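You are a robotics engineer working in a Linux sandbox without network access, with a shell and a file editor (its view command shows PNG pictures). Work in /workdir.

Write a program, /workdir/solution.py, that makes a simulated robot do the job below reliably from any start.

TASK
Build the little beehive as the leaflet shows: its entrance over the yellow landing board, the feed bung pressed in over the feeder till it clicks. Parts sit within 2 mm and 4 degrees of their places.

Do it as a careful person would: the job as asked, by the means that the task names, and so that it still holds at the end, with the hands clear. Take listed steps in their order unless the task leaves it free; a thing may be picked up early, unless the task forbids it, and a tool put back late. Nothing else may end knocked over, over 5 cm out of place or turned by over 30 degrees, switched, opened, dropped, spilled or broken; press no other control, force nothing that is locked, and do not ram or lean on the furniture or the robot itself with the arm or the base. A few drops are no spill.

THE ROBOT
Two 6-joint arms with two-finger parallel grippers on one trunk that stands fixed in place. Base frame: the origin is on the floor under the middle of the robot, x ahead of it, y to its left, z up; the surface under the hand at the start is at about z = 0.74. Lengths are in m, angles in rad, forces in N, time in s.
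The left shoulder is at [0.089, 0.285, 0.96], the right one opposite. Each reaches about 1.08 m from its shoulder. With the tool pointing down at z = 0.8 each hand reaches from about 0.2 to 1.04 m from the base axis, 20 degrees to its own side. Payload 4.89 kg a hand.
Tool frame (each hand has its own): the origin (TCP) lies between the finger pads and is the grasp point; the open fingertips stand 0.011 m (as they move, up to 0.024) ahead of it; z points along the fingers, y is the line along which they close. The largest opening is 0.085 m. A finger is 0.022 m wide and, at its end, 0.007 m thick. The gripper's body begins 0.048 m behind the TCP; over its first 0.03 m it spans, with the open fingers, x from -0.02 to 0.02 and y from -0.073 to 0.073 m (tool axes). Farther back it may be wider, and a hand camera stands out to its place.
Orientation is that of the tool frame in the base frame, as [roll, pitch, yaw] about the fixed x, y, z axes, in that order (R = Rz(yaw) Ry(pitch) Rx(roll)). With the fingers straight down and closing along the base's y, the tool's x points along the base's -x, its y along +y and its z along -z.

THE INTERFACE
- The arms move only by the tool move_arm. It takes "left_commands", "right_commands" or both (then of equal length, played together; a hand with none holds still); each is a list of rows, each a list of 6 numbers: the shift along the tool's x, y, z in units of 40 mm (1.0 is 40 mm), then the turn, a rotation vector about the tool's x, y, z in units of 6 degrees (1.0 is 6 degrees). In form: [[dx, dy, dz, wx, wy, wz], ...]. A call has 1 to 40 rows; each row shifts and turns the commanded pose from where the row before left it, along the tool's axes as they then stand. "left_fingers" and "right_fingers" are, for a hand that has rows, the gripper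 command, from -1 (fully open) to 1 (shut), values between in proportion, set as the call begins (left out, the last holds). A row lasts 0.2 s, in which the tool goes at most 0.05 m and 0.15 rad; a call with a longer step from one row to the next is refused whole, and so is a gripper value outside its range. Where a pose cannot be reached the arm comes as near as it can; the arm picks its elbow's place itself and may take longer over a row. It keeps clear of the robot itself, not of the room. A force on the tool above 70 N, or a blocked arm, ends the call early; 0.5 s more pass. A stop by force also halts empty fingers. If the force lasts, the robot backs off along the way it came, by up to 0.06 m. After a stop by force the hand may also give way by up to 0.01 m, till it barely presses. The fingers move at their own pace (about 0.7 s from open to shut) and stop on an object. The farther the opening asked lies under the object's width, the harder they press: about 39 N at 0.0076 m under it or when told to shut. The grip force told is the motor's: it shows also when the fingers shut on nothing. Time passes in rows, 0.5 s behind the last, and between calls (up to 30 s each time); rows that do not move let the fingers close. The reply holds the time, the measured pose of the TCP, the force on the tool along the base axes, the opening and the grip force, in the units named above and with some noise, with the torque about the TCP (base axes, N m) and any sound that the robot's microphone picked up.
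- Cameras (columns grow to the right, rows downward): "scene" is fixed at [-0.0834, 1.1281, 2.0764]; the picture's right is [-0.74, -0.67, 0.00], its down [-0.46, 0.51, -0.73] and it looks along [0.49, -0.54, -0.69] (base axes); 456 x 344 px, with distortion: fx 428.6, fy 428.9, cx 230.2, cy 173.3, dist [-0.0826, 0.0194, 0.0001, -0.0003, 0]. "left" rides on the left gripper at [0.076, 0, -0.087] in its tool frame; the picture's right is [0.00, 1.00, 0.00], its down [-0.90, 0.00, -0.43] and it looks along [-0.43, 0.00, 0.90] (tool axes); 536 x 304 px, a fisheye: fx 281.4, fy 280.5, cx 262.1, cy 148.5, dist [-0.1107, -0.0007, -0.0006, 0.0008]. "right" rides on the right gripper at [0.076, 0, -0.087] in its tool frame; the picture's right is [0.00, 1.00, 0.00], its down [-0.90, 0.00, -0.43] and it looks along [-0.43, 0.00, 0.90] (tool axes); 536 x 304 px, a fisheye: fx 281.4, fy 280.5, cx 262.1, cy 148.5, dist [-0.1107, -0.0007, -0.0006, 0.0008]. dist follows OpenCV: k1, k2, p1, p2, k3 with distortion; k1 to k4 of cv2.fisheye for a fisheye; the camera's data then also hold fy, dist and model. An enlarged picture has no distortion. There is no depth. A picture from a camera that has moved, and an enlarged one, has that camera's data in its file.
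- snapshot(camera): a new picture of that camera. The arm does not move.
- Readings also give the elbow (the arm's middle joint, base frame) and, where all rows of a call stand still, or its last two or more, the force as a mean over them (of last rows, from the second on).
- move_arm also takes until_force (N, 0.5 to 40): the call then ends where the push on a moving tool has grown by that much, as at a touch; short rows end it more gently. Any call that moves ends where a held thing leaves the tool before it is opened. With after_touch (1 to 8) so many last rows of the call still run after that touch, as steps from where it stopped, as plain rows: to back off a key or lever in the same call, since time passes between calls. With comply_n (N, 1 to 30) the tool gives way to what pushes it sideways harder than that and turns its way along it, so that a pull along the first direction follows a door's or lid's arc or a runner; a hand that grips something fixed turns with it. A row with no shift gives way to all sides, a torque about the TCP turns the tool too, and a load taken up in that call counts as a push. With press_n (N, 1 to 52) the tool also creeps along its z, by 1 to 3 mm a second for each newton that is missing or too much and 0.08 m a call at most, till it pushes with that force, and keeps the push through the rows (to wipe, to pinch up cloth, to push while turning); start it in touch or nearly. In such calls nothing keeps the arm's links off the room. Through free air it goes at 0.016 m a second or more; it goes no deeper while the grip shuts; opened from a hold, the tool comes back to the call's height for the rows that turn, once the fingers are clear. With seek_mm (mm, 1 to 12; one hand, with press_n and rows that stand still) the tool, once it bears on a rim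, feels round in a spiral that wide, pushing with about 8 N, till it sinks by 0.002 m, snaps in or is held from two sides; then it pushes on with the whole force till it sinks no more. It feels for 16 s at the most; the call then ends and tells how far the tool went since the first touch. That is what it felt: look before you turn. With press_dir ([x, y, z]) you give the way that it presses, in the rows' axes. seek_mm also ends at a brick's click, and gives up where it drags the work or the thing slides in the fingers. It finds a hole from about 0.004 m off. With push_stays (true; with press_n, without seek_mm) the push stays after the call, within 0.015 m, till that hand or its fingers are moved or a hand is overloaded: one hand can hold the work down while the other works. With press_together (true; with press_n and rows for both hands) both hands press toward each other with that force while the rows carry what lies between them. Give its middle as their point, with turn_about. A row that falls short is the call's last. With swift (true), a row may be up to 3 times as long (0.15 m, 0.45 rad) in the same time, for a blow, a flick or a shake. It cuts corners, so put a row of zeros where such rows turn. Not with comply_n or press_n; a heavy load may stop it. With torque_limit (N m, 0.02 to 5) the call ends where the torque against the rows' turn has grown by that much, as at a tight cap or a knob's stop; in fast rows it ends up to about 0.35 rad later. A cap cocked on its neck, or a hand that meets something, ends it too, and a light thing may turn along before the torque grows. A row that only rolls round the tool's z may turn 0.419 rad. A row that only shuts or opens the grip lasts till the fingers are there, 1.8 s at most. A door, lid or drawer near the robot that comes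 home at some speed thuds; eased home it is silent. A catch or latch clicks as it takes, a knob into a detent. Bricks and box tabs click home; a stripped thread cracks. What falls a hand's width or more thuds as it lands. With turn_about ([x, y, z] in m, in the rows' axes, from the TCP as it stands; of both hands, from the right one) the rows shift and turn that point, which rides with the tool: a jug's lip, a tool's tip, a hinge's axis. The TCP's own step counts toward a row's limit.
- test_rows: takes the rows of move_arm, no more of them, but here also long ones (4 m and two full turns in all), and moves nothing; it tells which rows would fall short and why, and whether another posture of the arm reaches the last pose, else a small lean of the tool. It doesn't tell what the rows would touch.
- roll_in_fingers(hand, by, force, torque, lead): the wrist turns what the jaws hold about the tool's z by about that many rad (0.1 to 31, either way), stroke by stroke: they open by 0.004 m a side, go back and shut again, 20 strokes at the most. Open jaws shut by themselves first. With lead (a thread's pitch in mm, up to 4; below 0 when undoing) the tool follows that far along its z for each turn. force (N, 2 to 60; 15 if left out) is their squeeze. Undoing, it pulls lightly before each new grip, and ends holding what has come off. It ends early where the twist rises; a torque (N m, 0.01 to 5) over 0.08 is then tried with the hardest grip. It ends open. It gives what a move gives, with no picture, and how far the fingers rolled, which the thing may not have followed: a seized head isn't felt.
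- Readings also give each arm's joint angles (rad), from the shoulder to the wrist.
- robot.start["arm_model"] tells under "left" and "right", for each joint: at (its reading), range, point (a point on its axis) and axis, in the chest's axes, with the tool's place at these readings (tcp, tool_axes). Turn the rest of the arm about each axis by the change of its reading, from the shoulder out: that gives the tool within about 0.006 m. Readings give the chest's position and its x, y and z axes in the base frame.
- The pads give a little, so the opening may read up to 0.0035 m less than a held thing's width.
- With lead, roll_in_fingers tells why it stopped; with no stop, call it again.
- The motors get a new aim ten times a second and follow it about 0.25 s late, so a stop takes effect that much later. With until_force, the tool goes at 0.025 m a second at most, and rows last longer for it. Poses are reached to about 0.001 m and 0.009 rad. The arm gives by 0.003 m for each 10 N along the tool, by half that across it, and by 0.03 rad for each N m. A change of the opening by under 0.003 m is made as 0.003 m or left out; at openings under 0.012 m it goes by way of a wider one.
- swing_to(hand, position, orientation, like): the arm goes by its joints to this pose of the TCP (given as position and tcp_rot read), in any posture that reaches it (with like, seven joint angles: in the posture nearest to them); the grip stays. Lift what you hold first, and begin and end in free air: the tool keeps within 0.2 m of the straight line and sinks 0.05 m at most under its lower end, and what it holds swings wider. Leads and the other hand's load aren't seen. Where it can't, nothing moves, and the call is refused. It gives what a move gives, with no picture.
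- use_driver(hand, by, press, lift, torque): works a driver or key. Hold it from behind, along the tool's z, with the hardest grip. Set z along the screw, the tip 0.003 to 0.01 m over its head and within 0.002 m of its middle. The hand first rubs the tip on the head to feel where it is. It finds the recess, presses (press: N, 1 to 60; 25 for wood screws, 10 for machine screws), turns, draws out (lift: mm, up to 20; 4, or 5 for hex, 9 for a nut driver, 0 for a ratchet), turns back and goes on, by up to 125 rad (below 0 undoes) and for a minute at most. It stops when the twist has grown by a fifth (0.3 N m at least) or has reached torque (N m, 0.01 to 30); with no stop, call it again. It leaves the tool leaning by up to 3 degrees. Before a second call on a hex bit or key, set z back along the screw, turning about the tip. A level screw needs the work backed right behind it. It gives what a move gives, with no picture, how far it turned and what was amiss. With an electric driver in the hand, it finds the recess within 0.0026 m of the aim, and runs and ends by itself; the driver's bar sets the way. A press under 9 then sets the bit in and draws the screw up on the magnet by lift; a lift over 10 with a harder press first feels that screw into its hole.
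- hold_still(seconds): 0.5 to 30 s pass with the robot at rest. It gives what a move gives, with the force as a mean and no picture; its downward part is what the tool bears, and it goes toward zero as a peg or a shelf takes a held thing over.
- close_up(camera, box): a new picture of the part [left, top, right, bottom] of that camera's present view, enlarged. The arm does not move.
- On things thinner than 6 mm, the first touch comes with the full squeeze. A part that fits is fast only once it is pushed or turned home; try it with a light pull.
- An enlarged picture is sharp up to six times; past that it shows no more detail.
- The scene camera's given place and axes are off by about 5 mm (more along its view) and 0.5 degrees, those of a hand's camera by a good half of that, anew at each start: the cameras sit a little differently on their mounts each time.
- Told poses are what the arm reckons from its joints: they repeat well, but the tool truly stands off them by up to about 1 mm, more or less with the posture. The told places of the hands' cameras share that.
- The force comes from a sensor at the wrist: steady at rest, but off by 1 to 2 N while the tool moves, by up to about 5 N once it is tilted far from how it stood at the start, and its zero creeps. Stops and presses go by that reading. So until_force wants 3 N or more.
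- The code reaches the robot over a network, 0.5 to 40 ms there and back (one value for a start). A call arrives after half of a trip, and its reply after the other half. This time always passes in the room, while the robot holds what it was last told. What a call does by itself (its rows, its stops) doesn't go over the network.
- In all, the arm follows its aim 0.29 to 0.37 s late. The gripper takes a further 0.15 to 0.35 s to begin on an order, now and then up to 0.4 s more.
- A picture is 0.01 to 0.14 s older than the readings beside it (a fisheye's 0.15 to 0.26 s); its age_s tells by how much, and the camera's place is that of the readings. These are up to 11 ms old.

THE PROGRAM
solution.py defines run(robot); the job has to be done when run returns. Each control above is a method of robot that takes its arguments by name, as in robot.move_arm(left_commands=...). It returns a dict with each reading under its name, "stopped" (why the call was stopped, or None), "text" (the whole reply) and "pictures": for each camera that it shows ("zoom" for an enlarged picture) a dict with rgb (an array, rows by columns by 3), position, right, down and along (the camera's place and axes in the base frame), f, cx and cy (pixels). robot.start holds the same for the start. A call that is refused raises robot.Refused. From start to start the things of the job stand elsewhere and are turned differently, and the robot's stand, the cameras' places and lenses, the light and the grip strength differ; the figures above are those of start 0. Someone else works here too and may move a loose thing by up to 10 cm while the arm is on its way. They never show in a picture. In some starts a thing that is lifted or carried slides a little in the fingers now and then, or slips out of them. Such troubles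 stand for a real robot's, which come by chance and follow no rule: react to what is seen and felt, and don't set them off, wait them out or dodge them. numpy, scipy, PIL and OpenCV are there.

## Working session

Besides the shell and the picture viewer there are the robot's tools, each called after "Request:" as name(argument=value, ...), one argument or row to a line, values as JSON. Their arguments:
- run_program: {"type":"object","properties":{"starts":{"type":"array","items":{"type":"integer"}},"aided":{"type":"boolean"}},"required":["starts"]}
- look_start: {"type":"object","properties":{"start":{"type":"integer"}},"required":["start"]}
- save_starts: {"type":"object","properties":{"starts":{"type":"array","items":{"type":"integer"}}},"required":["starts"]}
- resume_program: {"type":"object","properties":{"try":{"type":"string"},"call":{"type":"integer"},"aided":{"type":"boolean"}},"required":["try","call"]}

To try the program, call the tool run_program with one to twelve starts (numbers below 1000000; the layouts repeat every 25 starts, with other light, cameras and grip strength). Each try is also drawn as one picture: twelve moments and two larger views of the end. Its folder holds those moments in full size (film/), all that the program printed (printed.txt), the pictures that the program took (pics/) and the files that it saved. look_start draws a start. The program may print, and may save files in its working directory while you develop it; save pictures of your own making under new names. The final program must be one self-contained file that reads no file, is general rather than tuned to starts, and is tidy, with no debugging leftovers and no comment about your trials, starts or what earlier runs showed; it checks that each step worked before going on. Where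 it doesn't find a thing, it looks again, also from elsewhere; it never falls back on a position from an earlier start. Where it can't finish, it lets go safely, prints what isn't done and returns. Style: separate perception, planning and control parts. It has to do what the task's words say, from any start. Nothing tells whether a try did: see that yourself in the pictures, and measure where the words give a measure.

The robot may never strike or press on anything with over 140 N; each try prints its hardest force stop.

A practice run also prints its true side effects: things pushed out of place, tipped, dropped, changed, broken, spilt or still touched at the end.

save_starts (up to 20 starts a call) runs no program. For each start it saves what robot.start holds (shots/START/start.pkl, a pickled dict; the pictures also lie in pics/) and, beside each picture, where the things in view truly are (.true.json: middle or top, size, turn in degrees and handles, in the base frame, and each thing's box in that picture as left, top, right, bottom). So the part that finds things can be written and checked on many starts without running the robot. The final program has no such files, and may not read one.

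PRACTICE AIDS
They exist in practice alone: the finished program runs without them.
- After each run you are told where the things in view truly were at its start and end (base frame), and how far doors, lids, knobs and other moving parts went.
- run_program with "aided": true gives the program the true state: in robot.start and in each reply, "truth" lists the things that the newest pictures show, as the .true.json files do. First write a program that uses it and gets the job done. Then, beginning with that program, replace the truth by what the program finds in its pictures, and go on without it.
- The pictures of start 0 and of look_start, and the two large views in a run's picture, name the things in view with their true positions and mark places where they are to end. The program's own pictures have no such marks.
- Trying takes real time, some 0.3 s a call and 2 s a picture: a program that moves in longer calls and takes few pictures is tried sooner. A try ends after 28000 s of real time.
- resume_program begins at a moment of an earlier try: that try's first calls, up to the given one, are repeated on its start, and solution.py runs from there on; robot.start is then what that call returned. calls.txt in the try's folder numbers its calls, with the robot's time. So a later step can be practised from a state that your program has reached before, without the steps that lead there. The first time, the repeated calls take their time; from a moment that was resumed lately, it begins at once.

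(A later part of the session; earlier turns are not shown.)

```bash
cd /workdir; cat src/41_planner.py src/22_catalogue.py; cat dev/pl2.py
```

```text
WRIST_HOUSING = Shape([(-55, 55, -55, 55, -55, 55, "hand")])
HIVE_SPACE = Shape([(-97, 97, -67, 67, 0, 160, "wood"), (-91.5, -7.5, -105, -67, 0, 100, "wood")])
# Where the hands work on the hive. The first point is the entrance slide's, which is held upright and high.
WORK_POINTS = np.array([(-49.5, -90, 0), (-62, 0, 0), (65, 0, 0), (0, 61, 0), (0, -61, 0)]) * MM
PARKED = {hand: pose([0.48, SIDE[hand] * 0.36, 1.08], TOOL_DOWN) for hand in HANDS}
LET_GO = 4 * MM
LIFT_OFF = 25 * MM


@dataclasses.dataclass
class Move:
    """Taking a thing with a hand and a grip, and letting go of it `drop` above the goal."""
    hand: str
    grip: Grip
    goal: np.ndarray
    cost: float = 0.0
    drop: float = 0.0


def hands_apart(a, b):
    """How far two hands with these grips on one thing stay apart, be their fingers open or shut."""
    return min(gap(hand_shape(width_a), a.tool, hand_shape(width_b), b.tool)
               for width_a in (a.width, a.opening) for width_b in (b.width, b.opening))


class Planner:
    """Chooses grips and places that the arms reach and at which they touch nothing else in the scene."""

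    def __init__(self, scene):
        self.scene = scene
        self.site = None
        self.immovable = []
        self.failures = collections.Counter()

    def clearance(self, shape, place, without=None, enough=0.05):
        """How far the shape is from all things but one. Below 0 also where it comes near the wall."""
        from_wall = apply(place, shape.corners)[:, 1].min() - self.scene.wall_y
        if from_wall < 0:
            return from_wall
        return min(gap(other.shape, other.pose, shape, place, enough)
                   for other in self.scene.known if other is not without)

    def hand_clearance(self, hand, tool, opening, without=None):
        """How far the hand and its wrist are from everything. Below 0 also near the other hand's parking place."""
        shape = hand_shape(opening)
        from_hand = gap(hand_shape(WIDEST), PARKED[other_hand(hand)], shape, tool) - 0.035
        if from_hand < 0:
            return from_hand
        housings = [self.clearance(WRIST_HOUSING, pose(point)) for point in arm_posture(hand, tool)[3]]
        return min(self.clearance(shape, tool, without), *housings)

    def access(self, hand, thing, place, grip, opening, rise=LIFT_OFF):
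        """The cost of holding the thing at the place: of reaching it, and of moving straight up from there."""
        tool = place @ grip.tool
        cost = max(strain(hand, tool), strain(hand, shifted(tool, rise * UP)), strain(hand, backed(tool, 0.08)))
        shut, opened = hand_shape(grip.width), hand_shape(opening)
        if (cost == np.inf or min(height_over_table(shape, tool) for shape in (shut, opened)) < 1.5 * MM
                or gap(thing.shape, place, opened, tool) < 0 or gap(thing.shape, place, shut, tool) < -MM):
            return np.inf
        least = np.inf
        checks = [(backed(tool, d), opening) for d in (0, 0.015, 0.035, 0.08)]
        for check, width in checks + [(tool, grip.width), (shifted(tool, rise * UP), grip.width)]:
            least = min(least, self.hand_clearance(hand, check, width, thing))
            if least < 0.8 * MM:
                return np.inf
        return cost + 2 * max(0, 1 - least / (8 * MM))

    def price(self, thing, hand, grip):
        """The cost of the grip itself, which rises once it has failed more than once."""
        return grip.cost + 1.5 * max(0, self.failures[thing, hand, grip] - 1)

    def pickups(self, thing, balanced=True):
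        """The hands and grips that can take the thing where it is, with their costs."""
        rise = LIFT_OFF if balanced else 0
        options = []
        for hand, grip in itertools.product(HANDS, thing.kind.grips):
            if grip.balanced or not balanced:
                cost = self.price(thing, hand, grip) + self.access(hand, thing, thing.pose, grip, grip.opening, rise)
                options.append((cost, hand, grip))
        return sorted((option for option in options if option[0] < np.inf), key=first)

    def put_down(self, hand, thing, grip, goals, step=None):
        """The best way to put the thing, held in the grip, at one of the goals; None if there is none."""
        depth, most = (step.depth * MM + 0.01, step.drop * MM) if step else (LIFT_OFF, 0)
        for drop in np.arange(0, most + 1e-6, MM):
            costs = [self.access(hand, thing, shifted(goal, drop * UP), grip, grip.width + LET_GO, depth - drop)
                     + 0.2 * turn_between(thing.pose, goal) for goal in goals]
            if min(costs) < np.inf:
                return Move(hand, grip, goals[int(np.argmin(costs))], min(costs) + 100 * drop, drop)
        return None

    def transfer(self, thing, goals, step=None, pickups=None):
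        """The best way for one hand to bring the thing to one of the goals; None if there is none."""
        best = None
        for cost, hand, grip in self.pickups(thing) if pickups is None else pickups:
            if best and cost >= best.cost:
                break
            move = self.put_down(hand, thing, grip, goals, step)
            if move and (not best or cost + move.cost < best.cost):
                best = dataclasses.replace(move, cost=cost + move.cost)
        return best

    def viewpoint(self, hand, thing, tool, opening):
        """A pose behind the tool pose from which the hand's camera has the thing in view."""
        far = backed(tool, 0.08 + 0.4 * thing.shape.radius)
        fine = strain(hand, far) < np.inf and self.hand_clearance(hand, far, opening) > 10 * MM
        return far if fine else backed(tool, 0.08)

    def hidden_share(self, thing, place, tool):
        """How much of the thing at the place the other things hide from the hand's camera."""
        points, eye = apply(place, thing.shape.edges[0][::5]), (tool @ CAMERA_IN_TOOL)[:3, 3]
        return np.any([other.shape.hides(*(apply(inverse(other.pose), p) for p in (points, eye)))
                       for other in self.scene.known if other is not thing], axis=0).mean()

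    def side_view(self, hand, thing, viewpoint, opening):
        """A pose beside the viewpoint from which little of the thing is hidden; None if there is none."""
        options = []
        for aside, back in itertools.product((0.09, -0.09), (0.0, 0.04)):
            tool = viewpoint @ pose([0, aside, -back])
            if strain(hand, tool) < np.inf and self.hand_clearance(hand, tool, opening) > 20 * MM:
                options.append((self.hidden_share(thing, thing.pose, tool) + back + 0.05 * strain(hand, tool), tool))
        return min(options, key=first)[1] if options else None

    def lookouts(self, thing, place):
        """A hand, and three poses from which it looks from different sides at where the thing is thought to be."""
        target, options = apply(place, thing.shape.centre), [(np.inf, None, [])]
        length = 0.19 + thing.shape.radius + 0.02 * (thing.misses % 3)
        for hand in HANDS:
            tools = [looking_at(target, length, (heading + 15 * thing.misses) * DEG, tilt * DEG)
                     for heading in range(0, 360, 45) for tilt in (12, 24, 36)]
            stations = [(strain(hand, tool) + 5 * self.hidden_share(thing, place, tool),
                         (tool @ CAMERA_IN_TOOL)[:3, 3], tool) for tool in tools
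                        if strain(hand, tool) < np.inf and self.hand_clearance(hand, tool, WIDEST) > 0.03]
            for three in itertools.combinations(stations, 3):
                spread = min(np.linalg.norm(a[1] - b[1]) for a, b in itertools.combinations(three, 2))
                total = sum(cost - 25 * eye[2] for cost, eye, _ in three) - 30 * spread
                options.append((total, hand, [tool for _, _, tool in three]))
        return min(options, key=first)[1:]

    def press_pose(self, hand, thing, way=(0, 0, 0)):
        """The easiest pose in which shut fingers touch the middle of the thing from above and can go that way
        with it; None if there is none."""
        corners, options = apply(thing.pose, thing.shape.corners), []
        point = np.r_[corners.mean(0)[:2], corners[:, 2].max()]
        for tilt, yaw in itertools.product((0, 15 * DEG), np.arange(0, 360, 30) * DEG):
            tool = pose(point, rot(tilt * np.cross(inward(hand, point), -UP)) @ rot_z(yaw) @ TOOL_DOWN)
            tool = backed(tool, fingertip_ahead(0))
            tool[2, 3] += point[2] - TABLE_Z - height_over_table(hand_shape(0), tool)
            poses = [shifted(tool, shift) for shift in (0.04 * UP, *np.linspace((0, 0, 0), way, 4))]
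            if all(self.hand_clearance(hand, p, 0, thing) > 3 * MM for p in poses):
                options.append((max(strain(hand, p) for p in poses) + 10 * tilt + 0.1 * abs(wrap(yaw)), tool))
        cost, tool = min(options, key=first, default=(np.inf, None))
        return tool if cost < np.inf else None

    def choose_site(self):
        """Where to build: a place that both arms reach easily and from which little has to be cleared."""
        floor = self.scene.of(HIVE_FLOOR)[0]
        places = [flat_pose(x, y, yaw * DEG) for x in np.arange(0.68, 0.87, 0.02)
                  for y in np.arange(-0.14, 0.17, 0.02) for yaw in range(0, 360, 15)]
        options = []
        for place in [floor.pose] + places:
            reach = np.max([reach_to(hand, apply(place, WORK_POINTS)) for hand in HANDS], axis=0)
            if reach.max() < 0.9 and (place is floor.pose or self.scene.on_table(FLOOR, place, 5 * MM)):
                cost = (max(0, reach.max() - 0.83) / 0.05) ** 2 + (max(0, reach[0] - 0.85) / 0.025) ** 2
                cost += -2 if place is floor.pose else 0.3 * turn_between(place, floor.pose)
                options.append((cost + self._crowding(place, floor), place))
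        pickups, best = self.pickups(floor), (np.inf, None)
        for cost, place in sorted(options, key=first)[:60]:
            if cost < best[0] and place is not floor.pose:
                cost += min([c + strain(hand, place @ grip.tool) for c, hand, grip in pickups], default=np.inf) / 2
            best = min(best, (cost, place), key=first)
        return best[1]

    def _crowding(self, site, floor):
        cost = 0.0
        for other in self.scene.known:
            apart = gap(other.shape, other.pose, HIVE_SPACE, site) if other is not floor else 1.0
            if apart >= self.room_needed(other):
                cost += 0.7 * max(0, 1 - apart / 0.05)
            elif not other.loose or other.kind in (WAX_FRAME, DIVISION_BOARD) or other in self.immovable:
                return np.inf
            else:
                cost += 3 if other.kind in (MESH_SCREEN, FONDANT_FEEDER) else 6
        return cost

    @staticmethod
    def room_needed(thing):
        """How far the thing has to be from the hive, for the hive to be built and the thing to be taken."""
        return 35 * MM if thing.shape.radius < 0.05 else 14 * MM

    def in_the_way(self):
        return [thing for thing in self.scene.known if thing.loose and thing.kind is not HIVE_FLOOR
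                and gap(thing.shape, thing.pose, HIVE_SPACE, self.site) < self.room_needed(thing) - 3 * MM]

    def spots(self, thing, rotation):
        """Free places on the table for the thing, lying turned like this, the handiest first."""
        options, level = [], lying(thing.shape, rotation)
        for x, y in itertools.product(np.arange(0.62, 0.96, 0.025), np.arange(-0.6, 0.61, 0.025)):
            for yaw in np.arange(0, 2 * np.pi / (1 if leans(level) else thing.kind.turns) - 1e-6, np.pi / 4):
                place = flat_pose(x, y, yaw) @ level
                stretch = max(0, min(reach_to(hand, place[:3, 3]) for hand in HANDS) - 0.8) / 0.05
                options.append((2 * distance(place, thing.pose) + stretch ** 2 + 0.1 * abs(wrap(yaw)), place))
        for room in (40 * MM, 20 * MM):
            for _, place in sorted(options, key=first):
                if (self.scene.on_table(thing.shape, place, 10 * MM)
                        and self.clearance(thing.shape, place, thing, room) > room
                        and (self.site is None or gap(thing.shape, place, HIVE_SPACE, self.site) > room + 15 * MM)):
                    yield place

    def set_aside(self, thing, then=None):
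        """A move that puts the thing on a free spot at which `then` holds; None if there is none."""
        pickups = self.pickups(thing)
        rests = sorted(thing.kind.rests + thing.kind.tumbles[-1:], key=lambda rest: -rest[2, :3] @ thing.pose[2, :3])
        for rest in rests[:2] if pickups else []:
            for spot in itertools.islice(self.spots(thing, rest[:3, :3]), 150):
                move = self.transfer(thing, [spot], pickups=pickups)
                if move and self._holds_at(thing, spot, then or (lambda: self.pickups(thing))):
                    return move
        return None

    def way_down(self, hand, thing, grip, origin):
        """A move that puts a held thing back where it came from, or else on a free spot; None if there is none."""
        is_free = height_over_table(thing.shape, origin) < 2 * MM < self.clearance(thing.shape, origin, thing)
        spots = [itertools.islice(self.spots(thing, rest[:3, :3]), 60)
                 for rest in thing.kind.rests + thing.kind.tumbles[::-1]]
        moves = (self.put_down(hand, thing, grip, [spot]) for spot in itertools.chain([origin] * int(is_free), *spots))
        return next(filter(None, moves), None)

    @staticmethod
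    def _holds_at(thing, place, condition):
        origin, thing.pose = thing.pose, place
        try:
            return bool(condition())
        finally:
            thing.pose = origin

    def drag(self, thing):
        """A straight pull over the table that brings a far thing to where it can be lifted; None if there is none."""
        best = None
        pickups = self.pickups(thing, balanced=False)
        for side, heading in itertools.product(HANDS, np.arange(-60, 61, 15) * DEG):
            way = rot_z(heading) @ inward(side, thing.pose[:3, 3])
            least = min(8 * MM, self.clearance(thing.shape, thing.pose, thing) - MM)
            for length in np.arange(0.02, 0.21, 0.02):
                goal = shifted(thing.pose, length * way)
                if self.clearance(thing.shape, goal, thing) < least:
                    break
                lifting = self._lifting_cost(thing, goal) + 8 * length
                for cost, hand, grip in pickups[:4]:
                    if cost / 2 + lifting < (best.cost if best else np.inf):
                        if self.access(hand, thing, goal, grip, grip.opening, 0) < np.inf:
                            best = Move(hand, grip, goal, cost / 2 + lifting)
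        return best

    def _lifting_cost(self, thing, place):
        return min(grip.cost + strain(hand, shifted(place @ grip.tool, 0.05 * UP))
                   for hand in HANDS for grip in thing.kind.grips if grip.balanced)

    def slide(self, thing):
        """For a thing that lies flat where no grip takes it: a hand, its pose with the fingertips on the thing,
        and a shift over the table to where a grip does. None if there is none."""
        shape, start = thing.shape, thing.pose
        if not leans(start) or thing.kind.turns == ROUND or height_over_table(shape, start) > 3 * MM:
            return None
        least = min(8 * MM, self.clearance(shape, start, thing) - MM)
        for length, heading in itertools.product(np.arange(0.04, 0.17, 0.03), np.arange(0, 360, 30) * DEG):
            way = rot_z(heading)[:, 0] * length
            places = [shifted(start, share * way) for share in np.linspace(0.2, 1, 9)]
            if (self.scene.on_table(shape, places[-1], -TABLE_RIM / 2)
                    and all(self.clearance(shape, place, thing) >= least for place in places)
                    and all(self._holds_at(thing, place, lambda: self.pickups(thing)) for place in places[5::3])):
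                for hand in HANDS:
                    tool = self.press_pose(hand, thing, way)
                    if tool is not None:
                        return hand, tool, way
        return None

    def hand_over(self, thing, goals, step):
        """Two moves that meet in the air: one hand takes the thing, the other takes it over and puts it
        at a goal. None if there are none."""
        takings = self.pickups(thing)
        placings = [self.put_down(hand, thing, grip, goals, step)
                    for hand in HANDS for grip in thing.kind.grips if grip.balanced]
        pairs = [(cost + second.cost + self.price(thing, second.hand, second.grip), hand, grip, second)
                 for cost, hand, grip in takings for second in placings if second and second.hand != hand]
        best = (np.inf, None)
        for cost, hand, grip, second in sorted(pairs, key=first):
            if cost >= best[0]:
                break
            if hands_apart(grip, second.grip) > 4 * MM:
                effort, place = self.meeting_place(hand, grip, second.grip, thing)
                if cost + effort < best[0]:
                    best = (cost + effort, (Move(hand, grip, place, cost + effort), second))
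        return best[1]

    def meeting_place(self, giver, given, taken, thing):
        """The easiest pose of the thing at which both hands hold it, and its cost."""
        a, b = given.tool[:3, 2], taken.tool[:3, 2]
        if abs(a @ b) > 0.8:
            return np.inf, None
        down, across = unit(a + b), unit(a - b)
        own = np.c_[np.cross(across, down), across, down]
        toward = np.array([0, -SIDE[giver], 0])
        facing = np.c_[np.cross(toward, -UP), toward, -UP] @ own.T
        options = []
        for height, yaw, pitch in itertools.product((0.2, 0.28), (0, -20, 20), (0, -20)):
            rotation = rot_z(yaw * DEG) @ rot_y(pitch * DEG) @ facing
            place = pose(np.array([0.66, 0, TABLE_Z + height]) - rotation @ thing.shape.centre, rotation)
            cost = height + 0.005 * (abs(yaw) + abs(pitch))
            for hand, grip in ((giver, given), (other_hand(giver), taken)):
                for tool in (place @ grip.tool, backed(place @ grip.tool, 0.08)):
                    is_clear = self.hand_clearance(hand, tool, grip.opening, thing) > 0.02
                    cost += strain(hand, tool) / 4 if is_clear else np.inf
            options.append((cost, place))
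        return min(options, key=first)


@dataclasses.dataclass(eq=False)
class Grip:
    """A way to hold a part. Only a `balanced` grip can lift it; the others can drag it.
    A `shallow` grip is taken with the fingertips right down on the part."""
    tool: np.ndarray
    width: float
    opening: float
    cost: float
    balanced: bool
    shallow: bool


def pinch(point, closing, width, play=12, tilts=(0, 15, 30, 45), down=(0, 0, -1), cost=0.0, balanced=True,
          shallow=False):
    """Grips that close along `closing` on something `width` mm wide. They come from `down`, or tilted
    from it about the closing line, and their fingertips go as deep as the point (mm)."""
    grips, down = [], np.array(down, float)
    for tilt, side in itertools.product({sign * t * DEG for t in tilts for sign in (1, -1)}, (1, -1)):
        across = side * np.array(closing, float)
        along = rot(tilt * across) @ down
        tip = (np.array(point) - down * (11 * abs(np.sin(tilt)) + 6 * np.cos(tilt)) + 6 * along) * MM
        tool = pose(tip - along * fingertip_ahead(width * MM), np.c_[np.cross(across, along), across, along])
        effort = cost + 3 * tilt ** 2 + abs(tilt) * (6 if shallow else 1)
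        grips.append(Grip(tool, width * MM, min(width + play, 85) * MM, effort, balanced, shallow))
    return grips


def pinch_round(height, width, down=(0, 0, -1), cost=0.0):
    closings = [(np.cos(angle), np.sin(angle), 0) for angle in np.arange(6) * np.pi / 6]
    return [grip for closing in closings for grip in pinch((0, 0, height), closing, width, 12, (0, 15, 30), down, cost)]


def pinch_lying(height, width, past_middle, tilts=(0, 15, 30), closing=X, cost=2):
    """Grips on a round part that lies on its side."""
    return pinch((0, -past_middle, height), closing, width, tilts=tilts, down=(0, -1, 0), cost=cost)


def pinch_ends(half_length, heights, width):
    """Grips on the upright ends of a board or a frame, for when it leans on something."""
    return [grip for side, height in itertools.product((1, -1), heights)
            for grip in pinch((0, side * half_length, height), X, width, 7, (30, 45, 60), (0, -side, 0), cost=3)]


def lying(shape, rotation=None, lift=0.0):
    """The shape's pose over the table's top when it rests on it, turned like this, with its middle at the origin."""
    place = pose(rotation=rotation)
    middle = apply(place, shape.centre)
    return shifted(place, [-middle[0], -middle[1], lift - height_over_table(shape, shifted(place, TABLE_Z * UP))])


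def tipped(shape, axis, angles):
    return [lying(shape, rot(np.multiply(axis, angle * DEG))) for angle in angles]


@dataclasses.dataclass(eq=False)
class Kind:
    """A kind of part. `turns` is in how many turns about its z it looks the same, `rests` are the ways it is
    laid down, and `tumbles` further ways it may lie after a fall. One that `tips` may end leaning at any angle
    about its y. `mass` (kg) is given where it matters. A round part counts as one of ROUND turns."""
    name: str
    shape: Shape
    turns: int = 1
    grips: list = ()
    rests: list = ()
    tumbles: list = ()
    tips: bool = False
    mass: float = 0.0

    def __post_init__(self):
        self.rests, self.tumbles = list(self.rests) or [lying(self.shape)], list(self.tumbles)

    def alike(self, place):
        return [place @ pose(rotation=rot_z(2 * np.pi * k / self.turns)) for k in range(self.turns)]


ROUND = 12
RACK_BED = 8

HIVE_FLOOR = Kind("floor", FLOOR, mass=0.23, grips=sum(
    [pinch((2, y, 14.6), Y, 24.8, tilts=(0, 10), shallow=True) for y in (-41.6, 41.6)]
    + [pinch((x, y, 14.6), Y, 24.8, balanced=False, shallow=True) for x in (-56, 2) for y in (-41.6, 41.6)]
    + [pinch((x, y, 14.6), X, width, balanced=False, shallow=True) for x, width in ((54.7, 58.5), (-80.5, 7))
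       for y in (-10, 10)], []))
MESH_SCREEN = Kind("mesh screen", MESH, 2, pinch((0, 0, 6), Y, 6, tilts=(0, 15, 30)))
HIVE_BODY = Kind("body", BODY, mass=0.45, grips=sum(
    [pinch((0, y, 80), Y, 12, play=20) for y in (-61, 61)]
    + [pinch((x, 0, 80), X, 12, play=20, cost=0.6) for x in (-91, 91)]
    + [pinch((x, y, 85), Y, 12, play=20, balanced=False) for x in (-62, 62) for y in (-61, 61)]
    + [pinch((x, y, 85), X, 12, play=20, balanced=False) for x in (-91, 91) for y in (-30, 30)], []))
ENTRANCE_SLIDE = Kind("entrance slide", SLIDE, grips=sum(
    [pinch((0, y, z), X, 54, play, (0, 15, 30), (0, -1, 0), abs(z - 32) / 20 + (y + 7) / 8 + 2 / play)
     for y in (-7, -3) for z in (14, 24, 32, 42, 52) for play in (7, 14)]
    + [pinch((0, y, 58), X, 17.4, tilts=(0, 10, 20), cost=(-16 - y) / 10) for y in (-16, -19)]
    + [pinch((0, -5, 65), X, 17.4, down=Y, tilts=(0, 25, 50), cost=1)], []),
    rests=tipped(SLIDE, X, (73, 50, 95, -90)), tumbles=[lying(SLIDE, lift=RACK_BED * MM)])
DIVISION_BOARD = Kind("division board", DIVISION, 2, rests=[lying(DIVISION, lift=RACK_BED * MM)],
                      tumbles=tipped(DIVISION, Y, (90,)), tips=True,
                      grips=pinch((0, 0, 80), X, 6, tilts=(0, 15, 30)) + pinch((0, 0, 89), X, 6, 8, (0, 15), cost=2)
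                      + pinch_ends(42, (50, 80), 6))
FONDANT_FEEDER = Kind("feeder", FEEDER, 2, grips=sum(
    [pinch((0, 0, 78), Y, 6, 16, tilts=(0, 10)), pinch((0, 0, 88), Y, 6, 16, tilts=(45, 60), cost=4)]
    + [pinch((0, side * 20, 72), X, 38, 14, (30, 45, 60), (0, -side, 0), cost=4) for side in (1, -1)], []),
    tumbles=tipped(FEEDER, X, (90,)) + tipped(FEEDER, Y, (90,)))
WAX_FRAME = Kind("wax frame", FRAME, 2, grips=sum(
    [pinch((0, 0, z), X, 18, 10, tilts=(0, 15, 30), cost=(z - 68) / 7) for z in (68, 71, 73)]
    + [pinch((-3 * side, y, 40.5), Z, 81, tilts=(0, 15), down=(-side, 0, 0), cost=3)
       for side in (1, -1) for y in (-33, 33)]
    + [pinch((1.6 * side, y, 28), Y, 6, tilts=(0, 15, 30), down=(-side, 0, 0), cost=4)
       for side in (1, -1) for y in (-45, 45)]
    + [pinch_ends(38, (30, 50), 15)], []),
    rests=[lying(FRAME, lift=RACK_BED * MM)], tumbles=tipped(FRAME, Y, (90,)), tips=True)
CROWN_BOARD = Kind("crown board", CROWN, grips=pinch((6, 0, 14.5), X, 12, 16, tilts=(0, 15, 30)))
FEED_BUNG = Kind("feed bung", BUNG, ROUND, tumbles=tipped(BUNG, X, (180, 90)),
                 grips=pinch_round(14, 35.6) + pinch_round(8, 28, Z, 2)
                 + pinch_lying(-2, 28, 12) + pinch_lying(19, 35.6, 12) + pinch_lying(25, 35.6, 12, (45, 60))
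                 + pinch_lying(13.5, 27, 10, closing=Z, cost=4))
CELL_PLUG = Kind("cell plug", PLUG, ROUND, tumbles=tipped(PLUG, X, (180, 72, 90)),
                 grips=pinch_round(22, 21.6) + pinch_round(16, 13.6, Z, 2)
                 + pinch_lying(5, 13.6, 7) + pinch_lying(28, 21.6, 7) + pinch_lying(33, 21.6, 7, (45, 60))
                 + pinch_lying(17.5, 35, 4, closing=Z, cost=4))
HIVE_ROOF = Kind("roof", ROOF, 2, pinch((0, 0, 32), Y, 14, 16)
                 + sum([pinch((x, 0, 32), Y, 14, 16, balanced=False) for x in (-45, 45)], []))
FRAME_RACK, BUNG_BLOCK, LEAFLET_STAND = Kind("rack", RACK), Kind("bung block", BLOCK), Kind("leaflet", LEAFLET)

RACK_SLOTS = [(DIVISION_BOARD, 88), (WAX_FRAME, 42), (WAX_FRAME, -4), (WAX_FRAME, -50)]
FULL_RACK = joined([(RACK, (0, 0, 0))] + [(kind.shape, (x, 0, RACK_BED)) for kind, x in RACK_SLOTS])


@dataclasses.dataclass(eq=False)
class Step:
    """A step of the leaflet: the part goes to `seat` in the frame of the part `host`, coming down the
    last `depth` within it. It may be let go up to `drop` above its seat. All in mm.

    A part that `covers` its host hides it from the hand's camera. One with a `stand_off` is held that far
    aside while it is measured. One that `clicks` has to be pressed home."""
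    kind: Kind
    host: Kind
    seat: tuple
    depth: float
    drop: float = 0.0
    covers: bool = False
    stand_off: tuple = (0, 0, 0)
    clicks: bool = False

    def goals(self, host):
        return self.kind.alike(host @ pose(np.array(self.seat) * MM))


STEPS = [
    Step(MESH_SCREEN, HIVE_FLOOR, (-25.8, 0, 14), 6),
    Step(HIVE_BODY, HIVE_FLOOR, (0, 0, 14), 6, covers=True),
    Step(ENTRANCE_SLIDE, HIVE_BODY, (-49.5, -70.5, 0), 51, stand_off=(0, -6, 0)),
    Step(DIVISION_BOARD, HIVE_BODY, (38, 0, 6), 104),
    Step(FONDANT_FEEDER, HIVE_BODY, (65.4, 0, 6), 104),
    Step(WAX_FRAME, HIVE_BODY, (10, 0, 22), 88, 12),
    Step(WAX_FRAME, HIVE_BODY, (-26, 0, 22), 88, 12),
    Step(WAX_FRAME, HIVE_BODY, (-62, 0, 22), 88, 12),
    Step(CROWN_BOARD, HIVE_BODY, (0, 0, 106), 4, covers=True),
    Step(FEED_BUNG, CROWN_BOARD, (60.2, 0, 1), 11, clicks=True),
    Step(CELL_PLUG, CROWN_BOARD, (-44, 0, -7), 19),
    Step(HIVE_ROOF, CROWN_BOARD, (0, 0, 8), 22, covers=True),
]


from pl import *
# planning for fallen things, offline
for s in map(int,sys.argv[2:]):
    sc=scene_of(s); P=Planner(sc); fl=sc.of(HIVE_FLOOR)[0]
    P.site=P.choose_site()
    for th in P.in_the_way():
        m=P.set_aside(th)
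        if m: th.pose=m.goal
        else: sc.things.remove(th)
    fl.pose=P.site; fl.built=True; out=[]
    rng=np.random.default_rng(s)
    for st in STEPS:
        c=[t for t in sc.of(st.kind) if t.loose]
        if not c: continue
        th=c[0]; goals=st.goals(sc.of(st.host)[0].pose); p0=th.pose
        cases=[]
        if st.kind in (FEED_BUNG,CELL_PLUG,FONDANT_FEEDER) and st.kind.name[-4:] in sys.argv[1]:
            for tb in st.kind.tumbles:
                for k in range(2000):
                    p=flat_pose(*(p0[:2,3]+rng.normal(size=2)*0.04),rng.uniform(0,6.28))@tb
                    if sc.is_free(th.shape,p,0): cases.append((f'{tilt_of(p)/DEG:.0f}h{height_over_table(th.shape,shifted(p,0*UP))/MM:.0f}x{abs(p[2,0]):.0f}',p)); break
        for tag,p in cases:
            th.pose=p; t0=time.time(); m=P.transfer(th,goals,st); r='direct '+desc(m,th) if m else None
            if not m:
                h=P.hand_over(th,goals,st)
                if h: r='over '+desc(h[0],th)+f' w{h[0].grip.width/MM:.0f}'
            if not r:
                a=P.set_aside(th,lambda:P.transfer(th,goals,st)); r='stage '+desc(a,th)+f' to{tilt_of(a.goal)/DEG:.0f}' if a else f'FAIL({len(P.pickups(th))})'
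            out.append(f'{st.kind.name[-4:]} {tag} {r} {time.time()-t0:.0f}s')
        th.pose=goals[0]; th.built=True
    print(s,*out,sep=' | ',flush=True)
```

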